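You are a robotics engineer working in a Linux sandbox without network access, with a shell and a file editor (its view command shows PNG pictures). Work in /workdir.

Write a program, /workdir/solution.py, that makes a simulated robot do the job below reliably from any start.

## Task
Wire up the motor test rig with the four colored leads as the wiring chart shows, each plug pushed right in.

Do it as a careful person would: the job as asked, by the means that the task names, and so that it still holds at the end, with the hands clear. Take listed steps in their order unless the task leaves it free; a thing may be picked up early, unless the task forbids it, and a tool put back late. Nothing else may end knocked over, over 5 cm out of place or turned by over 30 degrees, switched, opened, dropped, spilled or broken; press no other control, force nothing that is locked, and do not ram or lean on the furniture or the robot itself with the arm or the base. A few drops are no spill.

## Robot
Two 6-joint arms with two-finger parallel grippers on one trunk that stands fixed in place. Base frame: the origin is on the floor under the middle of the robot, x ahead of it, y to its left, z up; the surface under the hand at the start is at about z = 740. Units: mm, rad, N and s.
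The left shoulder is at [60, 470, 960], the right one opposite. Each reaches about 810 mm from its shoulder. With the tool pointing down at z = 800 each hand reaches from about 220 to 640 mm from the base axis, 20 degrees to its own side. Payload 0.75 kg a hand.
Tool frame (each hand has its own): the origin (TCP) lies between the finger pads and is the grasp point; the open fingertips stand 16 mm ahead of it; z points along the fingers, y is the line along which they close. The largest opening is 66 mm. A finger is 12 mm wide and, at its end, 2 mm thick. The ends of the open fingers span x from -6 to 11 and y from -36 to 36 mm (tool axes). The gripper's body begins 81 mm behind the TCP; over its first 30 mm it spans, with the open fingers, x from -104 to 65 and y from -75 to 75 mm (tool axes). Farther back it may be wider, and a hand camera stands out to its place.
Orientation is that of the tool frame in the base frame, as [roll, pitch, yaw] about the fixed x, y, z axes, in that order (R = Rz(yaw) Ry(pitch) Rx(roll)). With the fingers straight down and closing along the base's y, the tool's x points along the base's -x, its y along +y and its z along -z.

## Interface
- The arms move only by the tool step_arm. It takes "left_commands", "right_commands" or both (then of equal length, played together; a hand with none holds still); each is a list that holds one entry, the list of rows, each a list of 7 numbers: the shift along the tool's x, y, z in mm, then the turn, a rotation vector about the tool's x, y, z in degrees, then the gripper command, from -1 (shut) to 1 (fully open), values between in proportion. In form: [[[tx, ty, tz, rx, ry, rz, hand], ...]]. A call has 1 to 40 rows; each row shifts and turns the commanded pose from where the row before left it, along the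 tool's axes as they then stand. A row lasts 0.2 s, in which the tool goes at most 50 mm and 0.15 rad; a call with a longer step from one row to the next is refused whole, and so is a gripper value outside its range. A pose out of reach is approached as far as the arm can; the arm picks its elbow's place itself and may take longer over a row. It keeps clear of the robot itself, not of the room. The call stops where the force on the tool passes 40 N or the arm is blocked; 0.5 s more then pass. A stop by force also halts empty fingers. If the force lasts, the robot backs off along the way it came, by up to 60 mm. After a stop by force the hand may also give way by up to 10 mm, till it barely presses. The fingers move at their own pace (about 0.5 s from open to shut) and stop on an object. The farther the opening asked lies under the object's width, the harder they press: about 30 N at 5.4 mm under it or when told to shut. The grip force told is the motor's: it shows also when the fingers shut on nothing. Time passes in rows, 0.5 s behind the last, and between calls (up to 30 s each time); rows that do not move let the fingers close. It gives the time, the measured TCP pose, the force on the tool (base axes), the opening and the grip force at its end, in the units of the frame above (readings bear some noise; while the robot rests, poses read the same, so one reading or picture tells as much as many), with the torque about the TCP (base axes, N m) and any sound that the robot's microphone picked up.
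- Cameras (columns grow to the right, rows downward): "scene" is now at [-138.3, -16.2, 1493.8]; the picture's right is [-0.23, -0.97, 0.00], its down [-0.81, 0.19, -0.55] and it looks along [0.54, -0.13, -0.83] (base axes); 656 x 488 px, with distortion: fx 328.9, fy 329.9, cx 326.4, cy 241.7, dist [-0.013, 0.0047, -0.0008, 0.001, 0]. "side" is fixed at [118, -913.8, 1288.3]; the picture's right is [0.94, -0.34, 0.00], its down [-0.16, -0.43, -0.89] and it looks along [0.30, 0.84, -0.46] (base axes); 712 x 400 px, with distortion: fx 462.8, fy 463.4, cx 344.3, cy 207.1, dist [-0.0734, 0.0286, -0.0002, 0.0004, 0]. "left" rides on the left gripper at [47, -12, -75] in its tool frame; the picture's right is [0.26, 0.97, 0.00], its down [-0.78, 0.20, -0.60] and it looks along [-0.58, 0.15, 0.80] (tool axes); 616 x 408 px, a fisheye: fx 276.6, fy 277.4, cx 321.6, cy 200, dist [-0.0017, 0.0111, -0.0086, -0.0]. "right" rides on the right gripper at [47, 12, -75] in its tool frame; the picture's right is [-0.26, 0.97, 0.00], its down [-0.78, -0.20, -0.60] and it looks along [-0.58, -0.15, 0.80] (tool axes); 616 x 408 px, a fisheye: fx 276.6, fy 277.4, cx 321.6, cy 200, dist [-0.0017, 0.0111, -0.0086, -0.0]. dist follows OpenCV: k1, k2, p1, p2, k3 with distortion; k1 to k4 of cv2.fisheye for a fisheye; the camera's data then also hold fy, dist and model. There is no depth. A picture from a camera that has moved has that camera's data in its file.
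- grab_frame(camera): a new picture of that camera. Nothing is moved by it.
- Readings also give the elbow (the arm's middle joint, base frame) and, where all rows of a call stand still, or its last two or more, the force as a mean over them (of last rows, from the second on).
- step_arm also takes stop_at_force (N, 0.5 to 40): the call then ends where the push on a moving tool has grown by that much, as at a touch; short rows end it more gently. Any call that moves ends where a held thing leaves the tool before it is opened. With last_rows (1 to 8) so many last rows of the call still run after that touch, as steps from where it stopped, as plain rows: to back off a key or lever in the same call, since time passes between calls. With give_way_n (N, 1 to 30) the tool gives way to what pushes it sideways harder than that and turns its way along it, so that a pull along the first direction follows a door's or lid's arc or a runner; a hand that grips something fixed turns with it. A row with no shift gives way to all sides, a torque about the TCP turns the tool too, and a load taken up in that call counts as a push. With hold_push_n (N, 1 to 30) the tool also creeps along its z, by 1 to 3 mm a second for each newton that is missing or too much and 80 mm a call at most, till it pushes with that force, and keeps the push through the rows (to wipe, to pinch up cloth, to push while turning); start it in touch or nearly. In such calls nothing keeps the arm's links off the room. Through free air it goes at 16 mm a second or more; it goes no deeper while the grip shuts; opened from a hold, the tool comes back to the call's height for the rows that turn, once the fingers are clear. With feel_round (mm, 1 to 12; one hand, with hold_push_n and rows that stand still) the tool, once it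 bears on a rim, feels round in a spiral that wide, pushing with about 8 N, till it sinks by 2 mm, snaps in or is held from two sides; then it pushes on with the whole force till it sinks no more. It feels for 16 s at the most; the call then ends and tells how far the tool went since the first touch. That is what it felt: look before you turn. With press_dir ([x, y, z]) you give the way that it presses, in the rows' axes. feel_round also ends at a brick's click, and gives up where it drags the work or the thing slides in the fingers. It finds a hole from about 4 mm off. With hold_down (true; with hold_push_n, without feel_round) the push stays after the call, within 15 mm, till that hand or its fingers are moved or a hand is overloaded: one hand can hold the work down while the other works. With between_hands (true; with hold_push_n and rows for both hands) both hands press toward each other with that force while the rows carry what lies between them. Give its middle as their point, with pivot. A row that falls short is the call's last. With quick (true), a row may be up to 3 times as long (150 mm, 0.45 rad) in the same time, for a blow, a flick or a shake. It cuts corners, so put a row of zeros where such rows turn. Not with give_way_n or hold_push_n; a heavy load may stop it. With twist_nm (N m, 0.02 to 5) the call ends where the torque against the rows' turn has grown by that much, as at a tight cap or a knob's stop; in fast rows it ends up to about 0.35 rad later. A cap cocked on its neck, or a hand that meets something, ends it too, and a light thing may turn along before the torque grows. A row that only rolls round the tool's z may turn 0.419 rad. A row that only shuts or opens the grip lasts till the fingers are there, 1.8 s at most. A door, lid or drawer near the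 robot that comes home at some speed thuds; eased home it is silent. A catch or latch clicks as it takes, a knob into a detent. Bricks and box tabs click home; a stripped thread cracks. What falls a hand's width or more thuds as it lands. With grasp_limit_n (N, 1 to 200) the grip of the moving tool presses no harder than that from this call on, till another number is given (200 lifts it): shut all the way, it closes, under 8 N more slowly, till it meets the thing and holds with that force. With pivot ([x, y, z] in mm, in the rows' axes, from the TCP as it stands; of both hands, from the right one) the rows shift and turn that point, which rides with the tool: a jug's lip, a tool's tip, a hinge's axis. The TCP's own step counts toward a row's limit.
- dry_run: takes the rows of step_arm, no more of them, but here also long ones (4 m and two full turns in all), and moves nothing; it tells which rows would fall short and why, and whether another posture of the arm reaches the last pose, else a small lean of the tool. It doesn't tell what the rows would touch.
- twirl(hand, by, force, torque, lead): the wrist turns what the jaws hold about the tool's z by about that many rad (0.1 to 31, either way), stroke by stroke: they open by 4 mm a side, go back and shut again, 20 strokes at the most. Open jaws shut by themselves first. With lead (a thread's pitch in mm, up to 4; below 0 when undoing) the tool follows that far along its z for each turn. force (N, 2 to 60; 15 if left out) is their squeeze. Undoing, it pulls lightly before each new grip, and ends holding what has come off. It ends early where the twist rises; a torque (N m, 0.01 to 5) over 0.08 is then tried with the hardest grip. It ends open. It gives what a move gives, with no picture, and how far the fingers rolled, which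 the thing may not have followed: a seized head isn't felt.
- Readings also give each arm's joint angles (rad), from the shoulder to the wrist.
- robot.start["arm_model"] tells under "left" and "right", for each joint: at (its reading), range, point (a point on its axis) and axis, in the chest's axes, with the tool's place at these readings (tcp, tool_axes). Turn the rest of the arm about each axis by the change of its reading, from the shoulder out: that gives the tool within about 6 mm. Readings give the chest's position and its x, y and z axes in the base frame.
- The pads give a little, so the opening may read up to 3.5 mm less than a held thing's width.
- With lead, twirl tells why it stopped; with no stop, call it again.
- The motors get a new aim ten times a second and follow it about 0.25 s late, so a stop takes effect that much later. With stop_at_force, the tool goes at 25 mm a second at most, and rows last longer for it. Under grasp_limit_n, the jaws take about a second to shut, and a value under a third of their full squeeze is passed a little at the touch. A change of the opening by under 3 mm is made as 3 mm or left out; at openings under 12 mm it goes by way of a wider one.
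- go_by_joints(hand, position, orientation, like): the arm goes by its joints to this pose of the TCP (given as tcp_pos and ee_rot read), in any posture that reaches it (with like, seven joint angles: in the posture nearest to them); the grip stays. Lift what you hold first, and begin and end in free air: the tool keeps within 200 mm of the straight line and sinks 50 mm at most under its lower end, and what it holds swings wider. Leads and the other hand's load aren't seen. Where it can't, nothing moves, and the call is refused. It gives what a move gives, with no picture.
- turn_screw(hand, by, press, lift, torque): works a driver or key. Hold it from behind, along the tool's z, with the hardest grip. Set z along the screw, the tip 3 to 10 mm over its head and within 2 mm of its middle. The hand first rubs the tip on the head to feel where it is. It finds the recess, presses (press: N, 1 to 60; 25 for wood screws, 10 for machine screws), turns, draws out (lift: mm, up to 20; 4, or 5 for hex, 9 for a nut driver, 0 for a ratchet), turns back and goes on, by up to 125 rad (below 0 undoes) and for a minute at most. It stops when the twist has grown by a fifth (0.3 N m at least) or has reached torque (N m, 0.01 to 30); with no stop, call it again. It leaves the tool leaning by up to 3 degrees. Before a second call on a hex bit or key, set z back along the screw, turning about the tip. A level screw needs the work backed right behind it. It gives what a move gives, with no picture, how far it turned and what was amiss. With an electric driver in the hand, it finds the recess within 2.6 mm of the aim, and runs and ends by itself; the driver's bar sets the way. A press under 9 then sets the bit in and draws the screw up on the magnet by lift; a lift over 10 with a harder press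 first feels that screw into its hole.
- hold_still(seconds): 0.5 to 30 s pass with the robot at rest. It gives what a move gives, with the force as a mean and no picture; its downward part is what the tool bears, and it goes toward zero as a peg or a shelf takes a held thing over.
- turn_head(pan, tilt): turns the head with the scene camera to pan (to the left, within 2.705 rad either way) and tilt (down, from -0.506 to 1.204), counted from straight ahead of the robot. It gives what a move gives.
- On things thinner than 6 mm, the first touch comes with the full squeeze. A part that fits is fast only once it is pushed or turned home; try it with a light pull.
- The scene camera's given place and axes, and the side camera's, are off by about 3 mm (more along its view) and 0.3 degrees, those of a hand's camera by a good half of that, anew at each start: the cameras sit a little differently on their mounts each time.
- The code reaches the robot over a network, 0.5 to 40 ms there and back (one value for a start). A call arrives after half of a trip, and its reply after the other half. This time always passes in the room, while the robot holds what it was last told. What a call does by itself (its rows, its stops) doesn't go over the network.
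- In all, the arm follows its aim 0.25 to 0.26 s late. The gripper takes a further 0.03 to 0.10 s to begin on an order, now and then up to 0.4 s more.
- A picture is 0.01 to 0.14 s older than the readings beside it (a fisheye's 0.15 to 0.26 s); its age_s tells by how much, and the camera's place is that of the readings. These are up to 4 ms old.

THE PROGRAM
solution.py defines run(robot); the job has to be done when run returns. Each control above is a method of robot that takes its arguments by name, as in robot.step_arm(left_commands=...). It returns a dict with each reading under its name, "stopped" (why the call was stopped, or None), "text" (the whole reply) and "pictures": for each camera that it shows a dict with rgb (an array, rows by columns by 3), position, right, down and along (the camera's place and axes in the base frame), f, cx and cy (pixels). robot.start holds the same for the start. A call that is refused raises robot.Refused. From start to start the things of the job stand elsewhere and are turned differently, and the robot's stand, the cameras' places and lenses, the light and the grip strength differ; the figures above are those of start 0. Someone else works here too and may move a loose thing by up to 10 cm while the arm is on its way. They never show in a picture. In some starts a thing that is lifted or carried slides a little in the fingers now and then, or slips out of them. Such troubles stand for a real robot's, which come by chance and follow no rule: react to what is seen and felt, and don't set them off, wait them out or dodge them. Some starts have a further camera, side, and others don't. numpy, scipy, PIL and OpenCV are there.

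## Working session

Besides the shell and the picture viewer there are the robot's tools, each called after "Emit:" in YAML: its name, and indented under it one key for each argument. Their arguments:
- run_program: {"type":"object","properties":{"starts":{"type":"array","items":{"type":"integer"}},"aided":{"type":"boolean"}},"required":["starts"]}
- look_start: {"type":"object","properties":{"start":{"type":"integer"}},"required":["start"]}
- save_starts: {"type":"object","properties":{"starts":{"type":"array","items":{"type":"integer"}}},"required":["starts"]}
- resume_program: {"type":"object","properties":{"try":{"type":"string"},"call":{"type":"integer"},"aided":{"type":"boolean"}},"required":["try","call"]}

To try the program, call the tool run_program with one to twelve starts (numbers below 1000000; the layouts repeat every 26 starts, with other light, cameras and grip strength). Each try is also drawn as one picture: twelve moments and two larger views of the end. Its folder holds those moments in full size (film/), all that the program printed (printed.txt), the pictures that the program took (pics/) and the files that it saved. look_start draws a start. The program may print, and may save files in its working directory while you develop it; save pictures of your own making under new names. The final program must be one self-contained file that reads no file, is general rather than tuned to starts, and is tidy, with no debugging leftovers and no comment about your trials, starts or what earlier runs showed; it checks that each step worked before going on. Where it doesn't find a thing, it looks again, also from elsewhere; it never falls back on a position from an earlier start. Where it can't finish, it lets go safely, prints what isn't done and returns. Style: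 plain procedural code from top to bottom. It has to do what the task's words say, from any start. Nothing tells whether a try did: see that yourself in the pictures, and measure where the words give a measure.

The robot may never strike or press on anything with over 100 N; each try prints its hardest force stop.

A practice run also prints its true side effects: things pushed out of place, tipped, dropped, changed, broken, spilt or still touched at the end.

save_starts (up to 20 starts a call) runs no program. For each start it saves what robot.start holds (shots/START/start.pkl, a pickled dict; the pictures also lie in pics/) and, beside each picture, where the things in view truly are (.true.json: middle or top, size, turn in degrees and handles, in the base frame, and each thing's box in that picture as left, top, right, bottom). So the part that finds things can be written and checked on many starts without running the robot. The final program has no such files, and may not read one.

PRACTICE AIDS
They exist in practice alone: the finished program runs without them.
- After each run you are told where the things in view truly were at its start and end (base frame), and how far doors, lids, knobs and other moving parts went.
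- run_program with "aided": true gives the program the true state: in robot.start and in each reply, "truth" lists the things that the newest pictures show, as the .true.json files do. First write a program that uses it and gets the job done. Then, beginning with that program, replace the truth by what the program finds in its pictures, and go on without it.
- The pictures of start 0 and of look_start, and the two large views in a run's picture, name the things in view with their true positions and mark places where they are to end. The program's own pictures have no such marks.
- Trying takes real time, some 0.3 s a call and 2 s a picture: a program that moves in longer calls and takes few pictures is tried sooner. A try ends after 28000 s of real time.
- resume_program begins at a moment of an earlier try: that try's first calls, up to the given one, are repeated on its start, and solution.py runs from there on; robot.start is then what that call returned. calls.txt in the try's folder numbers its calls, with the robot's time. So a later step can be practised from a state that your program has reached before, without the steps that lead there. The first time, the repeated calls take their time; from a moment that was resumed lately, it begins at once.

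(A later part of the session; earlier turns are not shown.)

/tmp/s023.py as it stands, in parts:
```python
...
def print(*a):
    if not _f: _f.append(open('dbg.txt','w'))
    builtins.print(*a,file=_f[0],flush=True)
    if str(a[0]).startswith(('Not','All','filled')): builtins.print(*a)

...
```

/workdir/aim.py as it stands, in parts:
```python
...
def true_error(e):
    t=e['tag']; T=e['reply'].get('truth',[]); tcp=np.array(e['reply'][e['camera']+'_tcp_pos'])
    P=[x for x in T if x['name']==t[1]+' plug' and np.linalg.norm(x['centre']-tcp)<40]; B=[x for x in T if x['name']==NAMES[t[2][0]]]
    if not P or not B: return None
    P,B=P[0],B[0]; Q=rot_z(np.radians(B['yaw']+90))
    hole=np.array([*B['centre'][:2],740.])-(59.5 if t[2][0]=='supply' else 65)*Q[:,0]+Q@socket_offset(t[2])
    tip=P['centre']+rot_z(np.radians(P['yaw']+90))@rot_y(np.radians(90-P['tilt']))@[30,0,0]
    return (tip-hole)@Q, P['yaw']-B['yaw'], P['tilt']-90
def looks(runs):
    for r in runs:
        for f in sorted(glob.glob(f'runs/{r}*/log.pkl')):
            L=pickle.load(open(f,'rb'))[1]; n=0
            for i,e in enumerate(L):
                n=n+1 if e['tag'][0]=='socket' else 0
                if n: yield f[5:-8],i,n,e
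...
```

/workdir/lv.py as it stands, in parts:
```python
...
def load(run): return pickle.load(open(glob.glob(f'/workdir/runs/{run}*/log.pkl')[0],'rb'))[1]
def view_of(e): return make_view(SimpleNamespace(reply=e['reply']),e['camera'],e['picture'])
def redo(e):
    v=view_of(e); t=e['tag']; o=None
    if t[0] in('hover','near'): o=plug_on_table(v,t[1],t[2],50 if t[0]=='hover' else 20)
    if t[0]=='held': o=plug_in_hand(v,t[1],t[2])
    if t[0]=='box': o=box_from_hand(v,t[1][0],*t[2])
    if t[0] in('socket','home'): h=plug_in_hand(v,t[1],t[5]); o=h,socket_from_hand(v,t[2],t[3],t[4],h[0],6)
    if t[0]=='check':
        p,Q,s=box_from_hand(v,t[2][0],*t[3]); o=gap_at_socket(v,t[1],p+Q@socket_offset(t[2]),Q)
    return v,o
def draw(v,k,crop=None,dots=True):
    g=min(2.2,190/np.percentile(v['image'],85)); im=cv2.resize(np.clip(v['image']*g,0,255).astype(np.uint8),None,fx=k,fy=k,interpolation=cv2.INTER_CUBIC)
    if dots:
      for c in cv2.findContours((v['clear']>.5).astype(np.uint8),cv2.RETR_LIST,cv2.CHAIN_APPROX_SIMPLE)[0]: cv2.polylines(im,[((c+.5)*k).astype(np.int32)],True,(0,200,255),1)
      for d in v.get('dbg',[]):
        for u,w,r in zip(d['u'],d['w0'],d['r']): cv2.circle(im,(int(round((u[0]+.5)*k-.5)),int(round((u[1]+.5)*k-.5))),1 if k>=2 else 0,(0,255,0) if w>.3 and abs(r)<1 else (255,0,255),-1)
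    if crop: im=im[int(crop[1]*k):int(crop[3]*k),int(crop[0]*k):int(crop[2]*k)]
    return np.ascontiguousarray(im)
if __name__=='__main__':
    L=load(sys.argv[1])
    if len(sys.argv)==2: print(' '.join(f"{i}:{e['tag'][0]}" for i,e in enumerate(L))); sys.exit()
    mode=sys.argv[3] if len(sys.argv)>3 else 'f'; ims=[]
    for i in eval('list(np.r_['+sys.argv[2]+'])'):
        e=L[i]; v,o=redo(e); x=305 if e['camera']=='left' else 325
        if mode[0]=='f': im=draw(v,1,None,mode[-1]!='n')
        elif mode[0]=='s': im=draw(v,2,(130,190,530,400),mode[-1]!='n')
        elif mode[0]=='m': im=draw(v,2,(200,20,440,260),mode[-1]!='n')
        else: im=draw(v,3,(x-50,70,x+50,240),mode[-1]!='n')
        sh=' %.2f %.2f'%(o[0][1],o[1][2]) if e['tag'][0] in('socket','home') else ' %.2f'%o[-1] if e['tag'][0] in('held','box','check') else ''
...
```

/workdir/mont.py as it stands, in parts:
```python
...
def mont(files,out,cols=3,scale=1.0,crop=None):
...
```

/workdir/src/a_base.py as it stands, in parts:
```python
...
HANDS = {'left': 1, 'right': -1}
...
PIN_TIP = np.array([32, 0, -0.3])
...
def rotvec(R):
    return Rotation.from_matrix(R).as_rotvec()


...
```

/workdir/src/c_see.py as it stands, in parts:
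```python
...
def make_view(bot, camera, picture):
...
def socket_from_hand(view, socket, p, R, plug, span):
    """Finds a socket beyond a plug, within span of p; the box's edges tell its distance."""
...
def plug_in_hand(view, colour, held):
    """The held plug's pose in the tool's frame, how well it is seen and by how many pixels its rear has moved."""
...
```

```bash
cd /workdir && python - <<'E'
s=open('lv.py').read()
s=s.replace("h=plug_in_hand(v,t[1],t[5]); o=h,socket_from_hand(v,t[2],t[3],t[4],h[0],6)","h=plug_in_hand(v,t[1],t[5]); tcp,T=v['tool']; o=h,socket_from_hand(v,t[2],t[3],t[4],(tcp+T@h[0][0],T@h[0][1]),t[6] if len(t)>6 else 6)")
s=s.replace("    if t[0]=='check':","    if t[0]=='again': o=socket_from_hand(v,t[2],t[3],t[4],t[5],8)\n    if t[0]=='check':")
open('lv.py','w').write(s)
s=open('aim.py').read()
s=s[:s.index("if __name__")]+'''if __name__=='__main__':
    N=int(sys.argv[1])
    for f,i,n,e in looks(sys.argv[2:]):
        if n!=N: continue
        te=true_error(e); t=e['tag']; v=view_of(e)
        if te is None: continue
        tcp,T=v['tool']; h,s1,_=plug_in_hand(v,t[1],t[5]); p,Q,s2=socket_from_hand(v,t[2],t[3],t[4],(tcp+T@h[0],T@h[1]),t[6])
        tip=tcp+T@(h[0]+h[1]@PIN_TIP); o=np.degrees(rotvec(Q.T@T@h[1]))
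        print(f[4:],i,t[1][:3],t[2][1],'est-true',(tip-p)@Q-te[0],'yaw %.1f pitch %.1f'%(o[2]-te[1],-o[1]-te[2]),'%.2f %.2f'%(s1,s2),'chg',h[0]-t[5][0],'%.0f'%-np.degrees(rotvec(t[5][1].T@h[1]))[1])
'''
open('aim.py','w').write(s)
E
python aim.py 1 031_start1 031_start9; python lv.py 031_start1/ ; python lv.py 031_start1/ 5,6,7,17,18,19 z
```

```text
start1 5 red IN+ est-true [0.3 0.1 3.2] yaw 0.5 pitch 8.4 0.76 1.00 chg [-4.  -0.7 -0.6] 12
start1 17 blu OUT B est-true [ 3.5 -1.2  1.8] yaw 0.5 pitch 4.8 0.77 1.00 chg [-3.9 -2.   0.4] 6
start1 29 red IN+ est-true [59.3  1.5  3. ] yaw -180.4 pitch 8.7 0.74 1.00 chg [-6.  -0.5 -0.7] 17
start1 35 blu OUT B est-true [ 2.7  0.4 -0.4] yaw -0.1 pitch 0.8 0.76 1.00 chg [-2.6 -1.9 -0.3] 1
start1 42 red IN+ est-true [59.3  1.8  1.4] yaw -180.7 pitch 7.9 0.76 1.00 chg [-5.6 -0.6  0. ] 12
start1 58 bla - est-true [0.8 0.3 0.3] yaw -1.6 pitch 5.6 0.74 1.00 chg [-5.2 -0.6  1.2] 7
start13 5 red IN+ est-true [-0.2 -0.9 -1.5] yaw -0.4 pitch 9.3 0.91 1.00 chg [-4.1  0.8 -0.5] 8
start13 30 bla - est-true [ 2.1  0.6 -1.5] yaw -0.8 pitch 5.5 0.78 1.00 chg [-4.2  0.8  0. ] 6
start19 5 blu M1 est-true [ 2.   0.9 -7.2] yaw -1.4 pitch -9.7 0.69 1.00 chg [ 5.8 -1.4 -4.1] -11
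start19 11 red IN+ est-true [-1.3 -0.2  2.3] yaw -0.0 pitch 2.8 0.95 1.00 chg [-0.8  0.4 -0.4] 5
start19 24 blu M1 est-true [-0.3  0.2  0.7] yaw -1.2 pitch 3.5 0.73 1.00 chg [ 6.3 -1.3 -4.1] 3
start19 30 red IN+ est-true [-1.2  0.9  1.6] yaw -1.0 pitch 4.1 0.93 1.00 chg [-2.1  0.6  0. ] 4
start19 43 blu M1 est-true [-1.7  1.5  0.1] yaw -0.4 pitch 4.7 0.85 1.00 chg [ 8.1 -1.2 -4.8] 2
start19 49 red IN+ est-true [-3.9  0.3 -1.1] yaw -1.6 pitch 6.8 0.89 1.00 chg [-1.8  1.3  0.1] 5
start9 5 blu OUT B est-true [ 1.9 -0.   2.3] yaw 1.7 pitch 5.4 0.92 0.84 chg [-3.6 -2.6 -1.7] 13
start9 18 red IN+ est-true [ 1.3  2.9 -2.6] yaw 1.3 pitch -6.6 0.88 1.00 chg [-0.3 -1.  -2. ] 11
start9 24 blu OUT B est-true [ 0.9  1.1 -1. ] yaw 0.8 pitch 4.4 0.84 0.86 chg [-3.4 -2.7 -0.8] 9
start9 37 red IN+ est-true [2.  0.6 0.7] yaw -0.2 pitch 4.3 0.81 1.00 chg [-4.4 -0.1 -0.5] 4
start9 46 red + est-true [6.  0.6 0.1] yaw -3.6 pitch 8.6 0.72 1.00 chg [-8.8  0.7  1.2] 14
start9 66 yel M2 est-true [-1.3  2.4 -1.1] yaw -0.4 pitch 4.4 0.83 0.89 chg [-3.6 -2.3 -0.5] 5
start9 78 red + est-true [55.5  2.8  0.1] yaw -181.4 pitch -1.2 0.75 1.00 chg [ 2.5 -1.5 -1.4] -1Traceback (most recent call last):
  File "/workdir/lv.py", line 26, in <module>
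    L=load(sys.argv[1])
  File "/workdir/lv.py", line 5, in load
    def load(run): return pickle.load(open(glob.glob(f'/workdir/runs/{run}*/log.pkl')[0],'rb'))[1]
                                           ~~~~~~~~~~~~~~~~~~~~~~~~~~~~~~~~~~~~~~~~~~^^^
IndexError: list index out of range
Traceback (most recent call last):
  File "/workdir/lv.py", line 26, in <module>
    L=load(sys.argv[1])
  File "/workdir/lv.py", line 5, in load
    def load(run): return pickle.load(open(glob.glob(f'/workdir/runs/{run}*/log.pkl')[0],'rb'))[1]
                                           ~~~~~~~~~~~~~~~~~~~~~~~~~~~~~~~~~~~~~~~~~~^^^
IndexError: list index out of range
```

View /workdir/v/a.png

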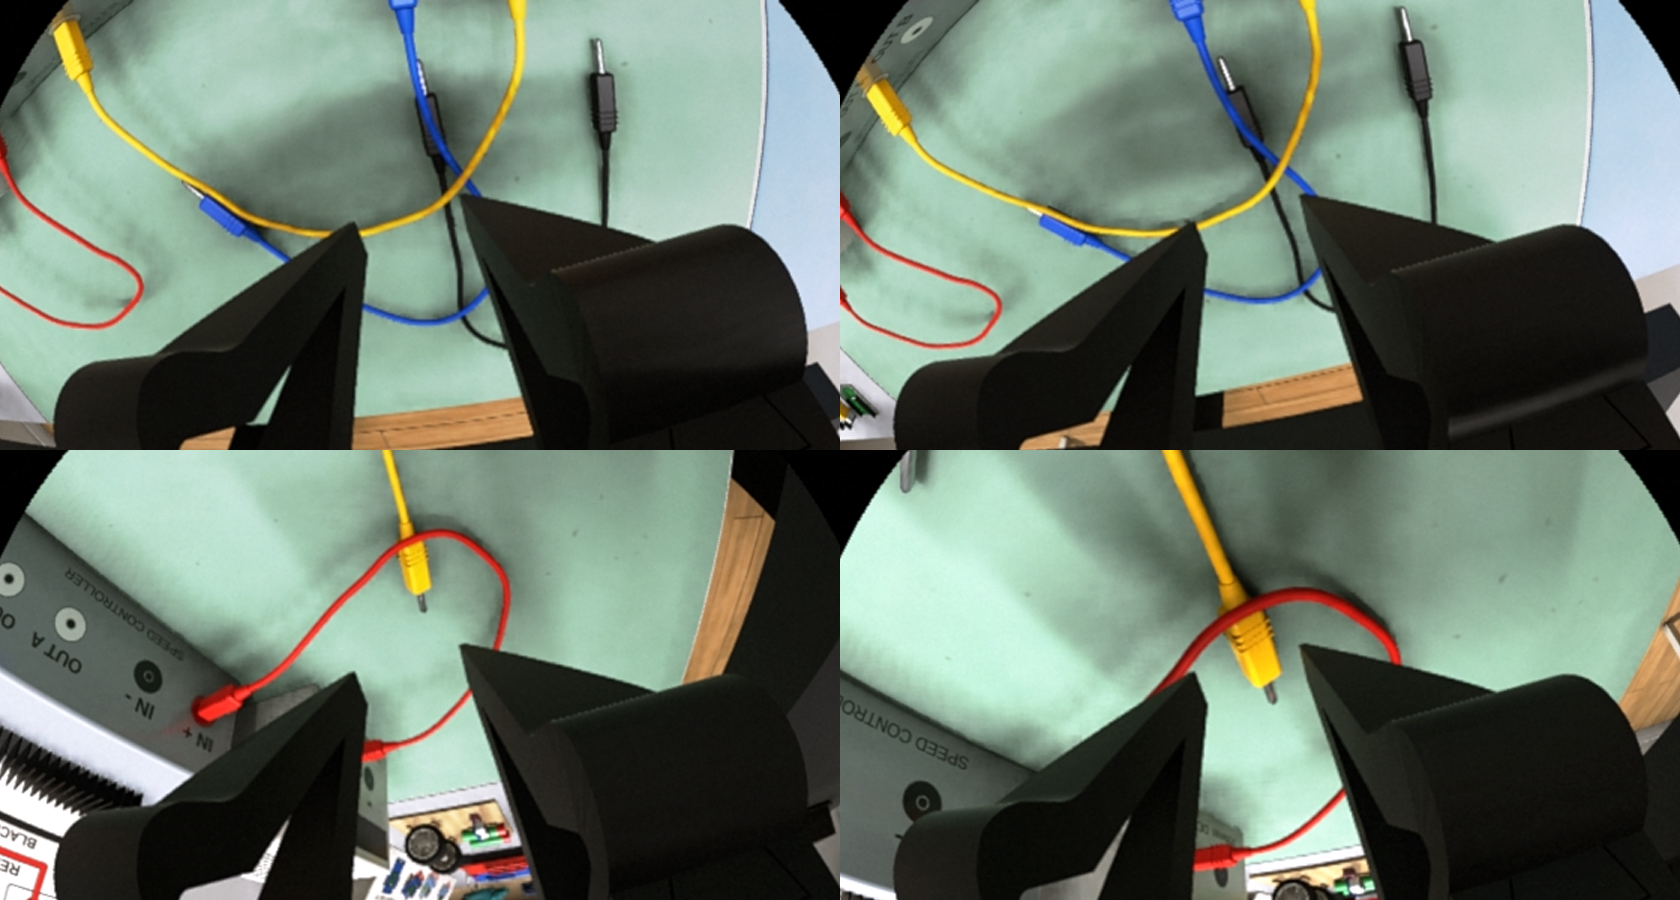

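```bash
cd /workdir && sed -i "s|glob.glob(f'/workdir/runs/{run}\*/log.pkl')\[0\]|f'/workdir/runs/{run}/log.pkl'|" lv.py && python - <<'E'
from lv import *
ims=[]
for run,ids in (('031_start1',(5,6,17)),('031_start19',(5,11)),('031_start13',(5,))):
    L=load(run)
    for i in ids:
        e=L[i]; v=view_of(e); t=e['tag']; plug_in_hand(v,t[1],t[5]); x=305 if e['camera']=='left' else 325
        ims.append(draw(v,5,(x-32,85,x+32,235)))
mont(ims,'v/a.png',6)
E
```

```text
(no output)
```

View /workdir/v/a.png

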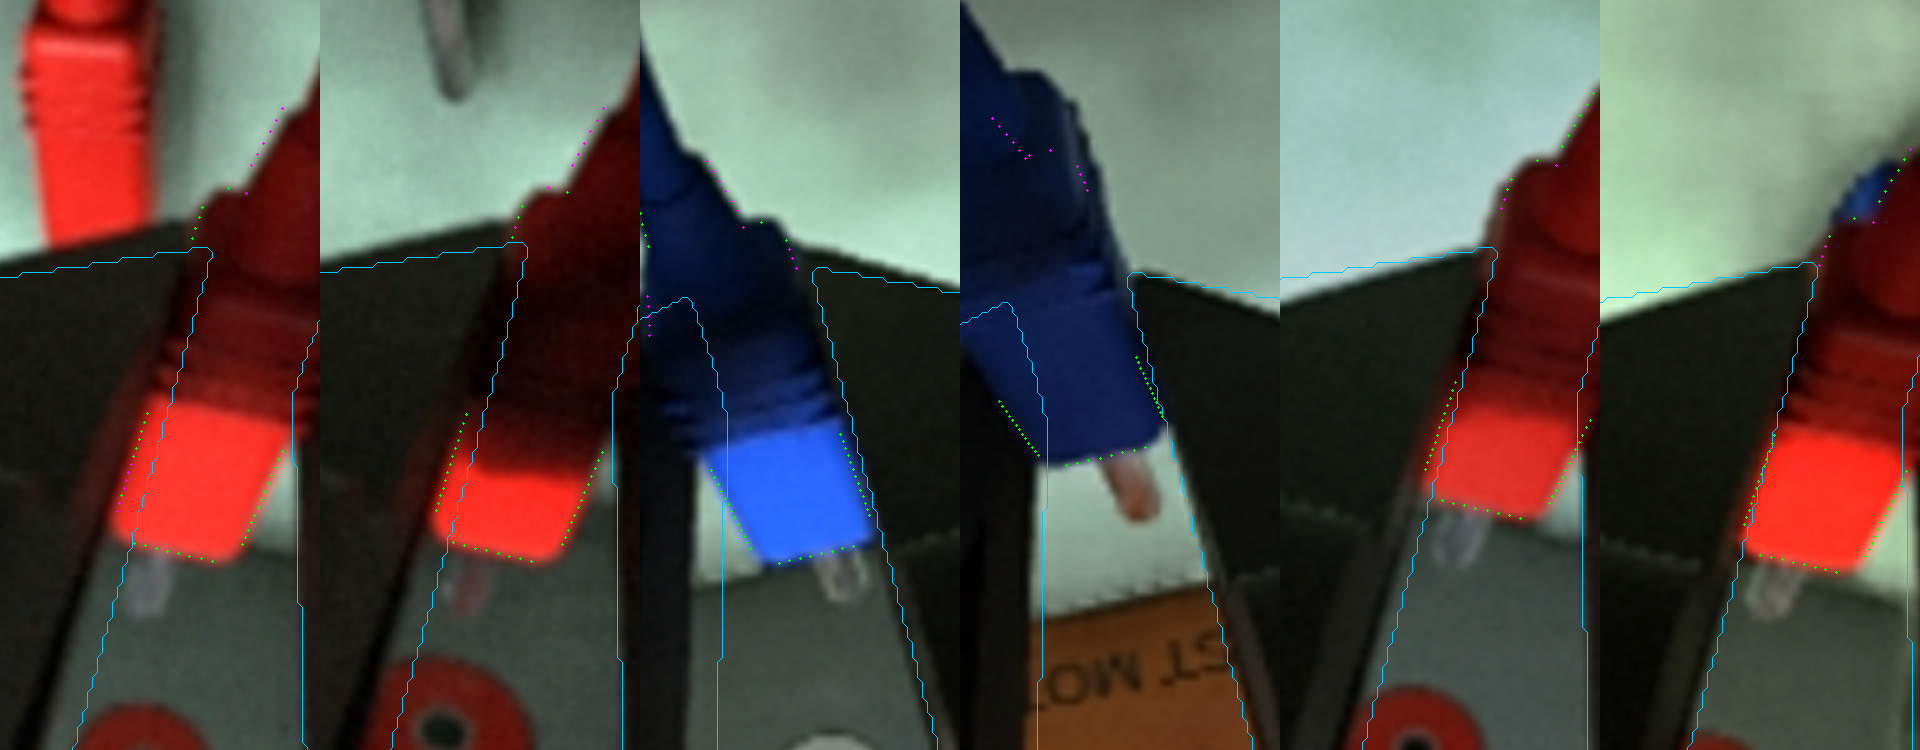

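```bash
cd /workdir
python - <<'E'
from lv import *
import pickle
ims=[]
for s in (1,19):
  st=pickle.load(open(f'shots/{s}/start.pkl','rb'))
  for h in HANDS:
    v=make_view(SimpleNamespace(reply=st),h,st['pictures'][h]); ims.append(draw(v,2,(150,60,490,300)))
L=load('031_start1')
for i in (1,13):
    ims.append(draw(view_of(L[i]),2,(150,60,490,300)))
mont(ims,'v/a.png',3)
E
```

```text
(no output)
```

View /workdir/v/a.png

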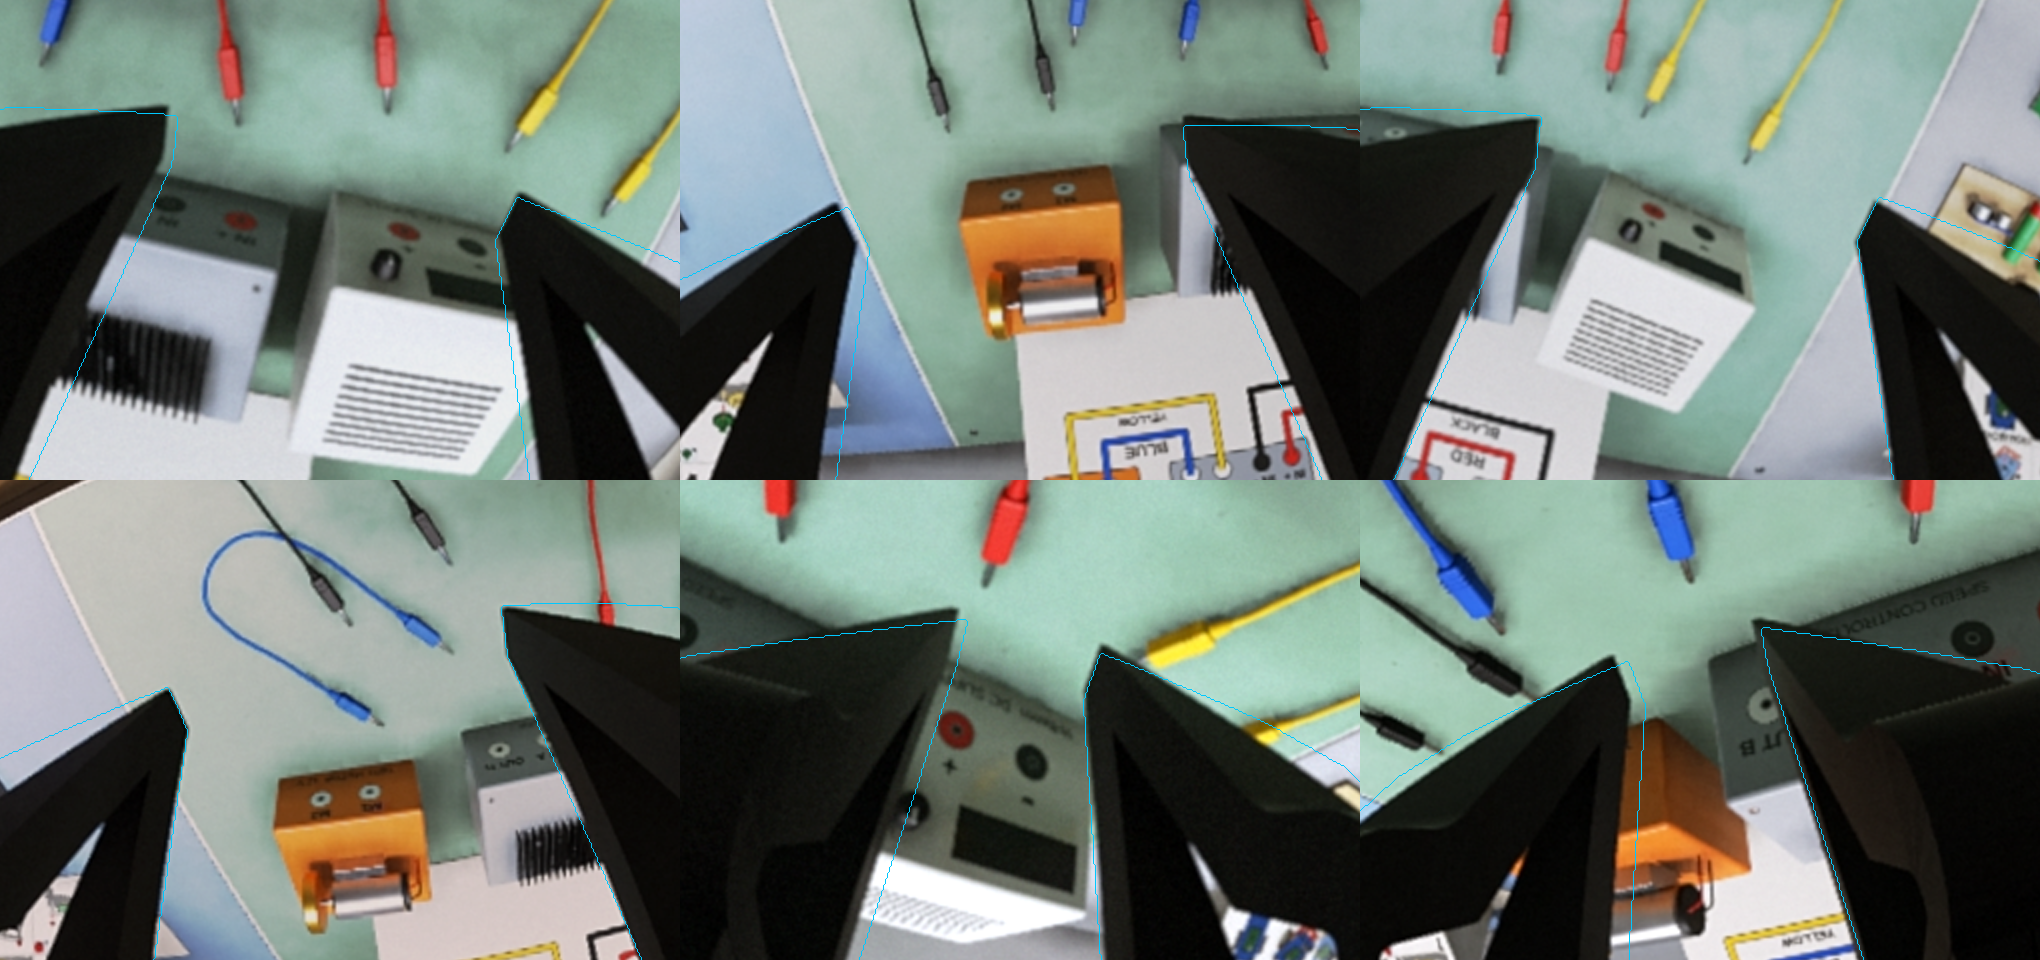

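```bash
cd /workdir; ls; wc -l src/*.py; cat src/a_base.py src/b_arm.py
```

```text
__pycache__
aim.py
build.py
cam0.py
dbg.py
ed.py
exp
kin0.py
lib0.py
lv.py
mont.py
mot.py
pics
plan_test.py
runs
shots
solution.py
src
src_028
src_030
start0
v
vis.py
  151 src/a_base.py
  219 src/b_arm.py
  389 src/c_see.py
  593 src/d_job.py
 1352 total
"""Wires up the motor test rig as its wiring chart shows.

The head camera reads the chart and finds the three boxes and the loose plugs. Each plug is
taken by the hand that reaches it, or laid down for the other hand, aimed at its socket with
the hand's camera and pushed straight in till it snaps. Units: mm, rad and N.
"""
import itertools
from types import SimpleNamespace
import pickle  #D

import cv2
import numpy as np
from scipy.ndimage import gaussian_filter1d
from scipy.spatial import cKDTree
from scipy.spatial.transform import Rotation
np.set_printoptions(precision=1, suppress=True, linewidth=200)  #D
LOG, TAG = [], [None]  #D

TABLE = 740.0
UP = np.array([0, 0, 1.0])
HANDS = {'left': 1, 'right': -1}
OTHER = {'left': 'right', 'right': 'left'}

# Weights of red, green and blue under which a thing is brighter than what surrounds it.
BRIGHT = np.array([0.3, 0.5, 0.2])
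PALE = np.array([0, 0.5, 0.5])
TINT = {'red': np.array([0.7, -0.7, 0]), 'blue': np.array([-0.6, 0, 0.6]),
        'yellow': np.array([0.6, 0, -0.6]), 'black': -BRIGHT}

# A box's frame lies at the foot of the middle of its face: x into the box, y left, z up.
# The sockets are listed from left to right, as on the chart: y, radius and tint of the disc.
BOXES = {
    'supply': dict(half=65, foot=-0.5, top=108.8, height=112,
                   sockets={'-': (22, 9.9, -BRIGHT), '+': (-22, 9.45, TINT['red'])}),
    'controller': dict(half=100, foot=1.0, top=82.2, height=98,
                       sockets={'IN+': (72, 9.45, TINT['red']), 'IN-': (28, 9.9, -BRIGHT),
                                'OUT A': (-28, 9.3, BRIGHT), 'OUT B': (-72, 9.3, BRIGHT)}),
    'motor': dict(half=65, foot=2.6, top=70.6, height=132,
                  sockets={'M1': (22, 9.4, PALE), 'M2': (-22, 9.4, PALE)}),
}
BOX_DEPTH = 130
SOCKET_HEIGHT = 40.0
SOCKETS = [(box, label) for box in BOXES for label in BOXES[box]['sockets']]

# A plug's frame lies in the middle of its square body, with x along the pin.
PLUG_HALF = 5.5
PLUG_FRONT = 15.0
PIN = 18.0
PIN_TIP = np.array([32, 0, -0.3])
LEAD = 305.0     # from plug to plug

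JOINT_STIFFNESS = np.array([148, 230, 350, 65, 200, 10.0])   # N m per rad
OPEN = 26.0      # opening of the fingers around a plug
HELD = 10.0      # opening read with a plug between the fingers
HOVER = 115.0    # distance from which a plug is first looked at
OVER_SOCKET = np.array([-50, 0, 125.0])   # place of the hand from which it sees a box's face


# ---------------------------------------------------------------- geometry

def rot(vector):
    return Rotation.from_rotvec(vector).as_matrix()


def rot_y(angle):
    c, s = np.cos(angle), np.sin(angle)
    return np.array([[c, 0, s], [0, 1, 0], [-s, 0, c]])


def rot_z(angle):
    c, s = np.cos(angle), np.sin(angle)
    return np.array([[c, -s, 0], [s, c, 0], [0, 0, 1]])


def rotvec(R):
    return Rotation.from_matrix(R).as_rotvec()


def heading_of(R):
    return np.arctan2(R[1, 0], R[0, 0])


def wrap(angle):
    return (angle + np.pi) % (2 * np.pi) - np.pi


def unit(v):
    return v / (np.linalg.norm(v, axis=-1, keepdims=True) + 1e-9)


def ramp(value, low, high):
    return np.clip((value - low) / (high - low), 0, 1)


def grid(xs, ys, zs):
    return np.array(list(itertools.product(xs, ys, zs)), float)


def tool_axes(heading, tilt, roll=0.0):
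    """Fingers down, then tilted forward, rolled about the forward line and turned to heading."""
    c, s = np.cos(roll), np.sin(roll)
    return rot_z(heading) @ np.array([[1, 0, 0], [0, c, -s], [0, s, c]]) @ rot_y(np.pi - tilt)


def tool_angles(R):
    heading, roll, pitch = Rotation.from_matrix(R @ rot_y(np.pi)).as_euler('ZXY')
    return np.array([heading, -pitch, roll])


def socket_offset(socket):
    return np.array([0, BOXES[socket[0]]['sockets'][socket[1]][0], SOCKET_HEIGHT])


def socket_pose(rig, socket):
    p, R = rig.boxes[socket[0]]
    return p + R @ socket_offset(socket), R


def free_sockets(rig, colour):
    return [socket for socket in rig.wiring[colour] if socket not in rig.filled]


def blocks_of(rig):
    """The boxes, the supply's knob and the plugs that are in: a box's name and two corners in its frame."""
    blocks = [(name, (0, -b['half'], 0), (BOX_DEPTH, b['half'], b['height'])) for name, b in BOXES.items()]
    blocks.append(('supply', (-12, -52, 80), (0, -28, 104)))
    return blocks + [(s[0], socket_offset(s) - (45, 6, 6), socket_offset(s) + (0, 6, 6)) for s in rig.filled]


def finger_points(opening, side):
    """Points on the outline of one finger, in the tool's frame."""
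    points = []
    for up in np.linspace(0, 96, 9):
        wide = min(5 + 0.38 * up, 27)
        inner, outer = opening / 2 + 0.11 * up, opening / 2 + min(2 + 0.5 * up, 30)
        points += [grid([2.5 - wide, 2.5, 2.5 + wide], [side * inner], [17 - up]),
                   grid([2.5 - 0.7 * wide, 2.5, 2.5 + 0.7 * wide], [side * outer], [17 - up])]
    return np.vstack(points)


HAND_POINTS = np.vstack([
    finger_points(OPEN, 1), finger_points(OPEN, -1),
    grid([-30, 30], np.linspace(-75, 75, 9), [-81]),
    grid(np.linspace(-115, -40, 5), [-22, 0, 22], [-85]),
    grid([45, 65], [-22, 0, 22], [-65])])
WRIST_POINTS = np.vstack([
    grid([-30, 30], np.linspace(-75, 75, 7), [-110]),
    grid(np.linspace(-115, -40, 4), [-22, 22], [-140]),
    grid([-30, 30], [-30, 30], [-140, -170, -200, -230])])
HAND_AND_PLUG_POINTS = np.vstack([HAND_POINTS, grid([-34, -20, 25], [0], [12, 34])])


# ---------------------------------------------------------------- the arms

def make_arm(start, hand):
    model = start['arm_model'][hand]
    points = np.array(model['point'] + [model['tcp']]) @ np.array(start['chest axes'])
    shoulder, elbow, wrist, tcp = points[[1, 3, 5, 7]] + start['chest position']
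    return SimpleNamespace(
        shoulder=shoulder, links=np.linalg.norm([elbow - shoulder, wrist - elbow, tcp - wrist], axis=1),
        # By how much each joint's command leads it once it moves backward or forward.
        lead=np.array([[-3, -24, -9, -5, -5, -6], [3, 14, 6, 5, 5, 6]]) * 1e-3,
        command=None, grip=1.0, parked=False)


def joints_for(arm, p, R):
    """Waist, shoulder, elbow, forearm roll, wrist pitch and wrist roll for a pose of the tool."""
    upper, fore, tool = arm.links
    w = p - tool * R[:, 2] - arm.shoulder
    waist = np.arctan2(w[1], w[0])
    elbow = np.arccos(np.clip((w @ w - upper ** 2 - fore ** 2) / (2 * upper * fore), -1, 1))
    shoulder = (np.arctan2(np.hypot(w[0], w[1]), w[2])
                - np.arctan2(fore * np.sin(elbow), upper + fore * np.cos(elbow)))
    M = (rot_z(waist) @ rot_y(shoulder + elbow)).T @ R
    return np.array([waist, shoulder, elbow, np.arctan2(M[1, 2], M[0, 2]),
                     np.arccos(np.clip(M[2, 2], -1, 1)), np.arctan2(M[2, 1], -M[2, 0])])


def pose_for(arm, q):
    upper = rot_z(q[0]) @ rot_y(q[1])
    fore = upper @ rot_y(q[2])
    tool = fore @ rot_z(q[3]) @ rot_y(q[4]) @ rot_z(q[5])
    return arm.shoulder + arm.links @ np.array([upper[:, 2], fore[:, 2], tool[:, 2]]), tool


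def pressing(arm, p, R, force):
    """The command with which the tool, held at this pose, presses with about this force."""
    q = joints_for(arm, p, R)
    torque = np.array([pose_for(arm, q + d)[0] - pose_for(arm, q)[0] for d in 1e-5 * np.eye(6)]) @ force * 100
    spring = torque / JOINT_STIFFNESS
    return pose_for(arm, q + spring + np.clip(np.mean(arm.lead, 0) + spring, *arm.lead))


def leeway(arm, p, R):
    """How far a pose is from the arm's limits and its singular postures; below 0 it won't do."""
    q = joints_for(arm, p, R)
    reach = np.linalg.norm(p - arm.links[2] * R[:, 2] - arm.shoulder)
    return min((arm.links[0] + arm.links[1] - 14 - reach) / 100, (reach - 190) / 100,
               q[4] - 0.2, 2.0 - q[4], 1.6 - abs(q[3]), 2.9 - abs(q[5]))


def clearance(rig, p, R, points=HAND_POINTS):
    """Distance from the hand to the things of the rig and to the chart behind it."""
    blocks = blocks_of(rig) + [('controller', (210, -250, 0), (400, 250, 400))]
    placed = points @ R.T + p
    local = {name: (placed - at) @ axes for name, (at, axes) in rig.boxes.items()}
    least = np.inf
    for name, low, high in blocks:
        out = np.maximum(low - local[name], local[name] - high)
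        inside = np.minimum(out.max(1), 0)
        least = min(least, (np.linalg.norm(np.maximum(out, 0), axis=1) + inside).min())
    return least


def body_of(arm, p, R):
    """Points on the hand, the wrist and the forearm for a pose of the tool."""
    q = joints_for(arm, p, R)
    fore = rot_z(q[0]) @ rot_y(q[1] + q[2])
    forearm = grid([-25, 25], [-25, 25], np.linspace(0, -arm.links[1], 8)) @ fore.T - arm.links[2] * R[:, 2]
    return p + np.vstack([np.vstack([HAND_POINTS, WRIST_POINTS]) @ R.T, forearm])


def measured(bot, hand):
    return (np.array(bot.reply[hand + '_tcp_pos'], float),
            Rotation.from_euler('xyz', bot.reply[hand + '_ee_rot']).as_matrix())


def force_on(bot, hand):
    return np.array(bot.reply.get(hand + '_mean force', bot.reply[hand + '_contact_force']))


def holds_plug(bot, hand):
    return bot.arms[hand].grip < -0.9 and bot.reply[hand + '_opening'] > HELD - 3


def note(bot, reply):
    bot.reply = reply
    bot.snaps += 'snap' in reply['text']
    bot.pops += 'pop' in reply['text']


def send(bot, hand, poses, still=0, step=35.0, **options):
    """Commands the tool through the poses, then rests; False if the robot stopped on the way."""
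    arm = bot.arms[hand]
    arm.parked = False
    track = [arm.command]
    for p, R in poses:
        p0, R0 = track[-1]
        turn = rotvec(R0.T @ R)
        n = int(np.ceil(max(np.linalg.norm(p - p0) / step, np.linalg.norm(turn) / 0.13, 0.5)))
        track += [(p0 + (p - p0) * i / n, R0 @ rot(turn * i / n)) for i in range(1, n + 1)]
    track += [track[-1]] * still
    for first in range(0, len(track) - 1, 40):
        part = track[first:first + 41]
        rows = [np.r_[(p - p0) @ R0, np.degrees(rotvec(R0.T @ R)), arm.grip].tolist()
                for (p0, R0), (p, R) in zip(part, part[1:])]
        note(bot, bot.robot.step_arm(**{hand + '_commands': [rows]}, **options))
        arm.command = part[-1]
        extra = [l for l in bot.reply['text'].split('\n') if not l.startswith(('left', 'right', 'chest', 'head ', 't:', 'stops so'))]  #D
        if extra: print('   !', hand, round(bot.reply['t']), [e[:200] for e in extra])  #D
        if bot.reply['stopped']:
            arm.command = measured(bot, hand)
            return False
    return True


def set_fingers(bot, hand, opening):
    bot.arms[hand].grip = opening / 33 - 1
    return send(bot, hand, [], still=4)


def nudge(bot, hand, p, R, free=True, still=0):
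    """A short, exact move: each joint's command leads by what the joint's friction takes."""
    arm = bot.arms[hand]
    now, goal = joints_for(arm, *measured(bot, hand)), joints_for(arm, p, R)
    way = wrap(goal - now)
    lead = np.clip(wrap(joints_for(arm, *arm.command) - now), *arm.lead)
    aim = goal + np.where(way > 0.001, arm.lead[1], np.where(way < -0.001, arm.lead[0], lead))
    done = send(bot, hand, [pose_for(arm, aim)], still, step=20)
    if done and free:
        lead = wrap(aim - joints_for(arm, *measured(bot, hand)))
        for j in np.flatnonzero(np.abs(way) > 0.002):
            edge = int(way[j] > 0)
            gain = 0.6 if j in (1, 2) else 0.3
            arm.lead[edge, j] += gain * np.clip(lead[j] - arm.lead[edge, j], -0.012, 0.012)
        arm.lead[1] = np.maximum(arm.lead[1], arm.lead[0])
    return done


def settle(bot, hand, p, R, within=1.5, tries=3):
    for _ in range(tries):
        if not nudge(bot, hand, p, R):
            return False
        if np.linalg.norm(measured(bot, hand)[0] - p) < within:
            break
    return True


def touch_down(bot, hand, p, R, doubt):
    """Lowers the fingertips till they touch, which is expected within doubt of p."""
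    if not (settle(bot, hand, p + (doubt + 4) * UP, R, 2) and nudge(bot, hand, p + doubt * UP, R, still=2)):
        return False
    bearing = force_on(bot, hand)[2]
    for height in np.arange(doubt - 2.5, -doubt - 4, -2.5):
        if not nudge(bot, hand, p + height * UP, R, free=False, still=2):
            return False
        if measured(bot, hand)[0][2] > p[2] + height + 1.2 and force_on(bot, hand)[2] > bearing + 3:
            break
    print('   down', measured(bot, hand)[0] - p, height, force_on(bot, hand), round(bearing, 1))  #D
    return True


def circle(bot, hand, R, push, radius, turns):
    """Pushes along the x axis of R while the command circles, so that a pin doesn't bind."""
    p, T = pressing(bot.arms[hand], *measured(bot, hand), push * R[:, 0])
    angles = np.arange(8 * turns) * np.pi / 4
    return send(bot, hand, [(p + radius * R @ [0, np.cos(a), np.sin(a)], T) for a in angles] + [(p, T)], still=1)


def path_through(stations):
    """Close-set poses through stations given as x, y, z, heading, tilt and roll."""
    poses = []
    for a, b in zip(stations, stations[1:]):
        n = int(np.ceil(max(np.linalg.norm((b - a)[:3]) / 32, np.linalg.norm((b - a)[3:]) / 0.11) - 0.01))
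        poses += [(s[:3], tool_axes(*s[3:])) for s in np.linspace(a, b, n + 1)[1:]]
    return poses


def travel(bot, rig, hand, p, R):
    """Goes to a pose in free air by the lowest way that keeps off the boxes and the arm's limits."""
    arm = bot.arms[hand]
    points = HAND_AND_PLUG_POINTS if holds_plug(bot, hand) else HAND_POINTS
    other = cKDTree(body_of(bot.arms[OTHER[hand]], *measured(bot, OTHER[hand])))

    def station(p, R):
        angles, waist = tool_angles(R), joints_for(arm, p, R)[0]
        return np.r_[p, waist + wrap(angles[0] - waist), angles[1:]]

    def margin(p, R):
        apart = other.query(body_of(arm, p, R))[0].min()
        return min(leeway(arm, p, R) + 0.05, (clearance(rig, p, R, points) - 18) / 100, (apart - 50) / 100)

    begin, end = station(*arm.command), station(p, R)
    enough = min(0, margin(*arm.command), margin(p, R)) - 0.01
    best = None
    for height, tilt in itertools.product((85, 130, 185, 240), (None, 0.15, 0.0, 0.4)):
        over = np.array([begin, end])
        over[:, 2] = np.maximum(over[:, 2], TABLE + height)
        middle = [] if tilt is None else [np.r_[np.mean(over, 0)[:4], tilt, 0]]
        poses = path_through([begin, over[0], *middle, over[1], end]) or [(p, R)]
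        worst = min(margin(*pose) for pose in poses)
        if best is None or worst > best[0]:
            best = worst, poses
        if worst >= enough:
            break
    if best[0] < enough or height > 130 or tilt is not None: print('   path', hand, round(best[0], 2), round(enough, 2), height, tilt)  #D
    return send(bot, hand, best[1])


def park(bot, rig, hand):
    """Takes the hand out of the head camera's view and out of the other hand's way."""
    arm = bot.arms[hand]
    if arm.parked:
        return
    pose = np.array([290, 430 * HANDS[hand], 1000.0]), tool_axes(0, 0.1)
    if rig.boxes:
        arm.parked = travel(bot, rig, hand, *pose)
    else:
        arm.parked = send(bot, hand, [pose], step=45)
```

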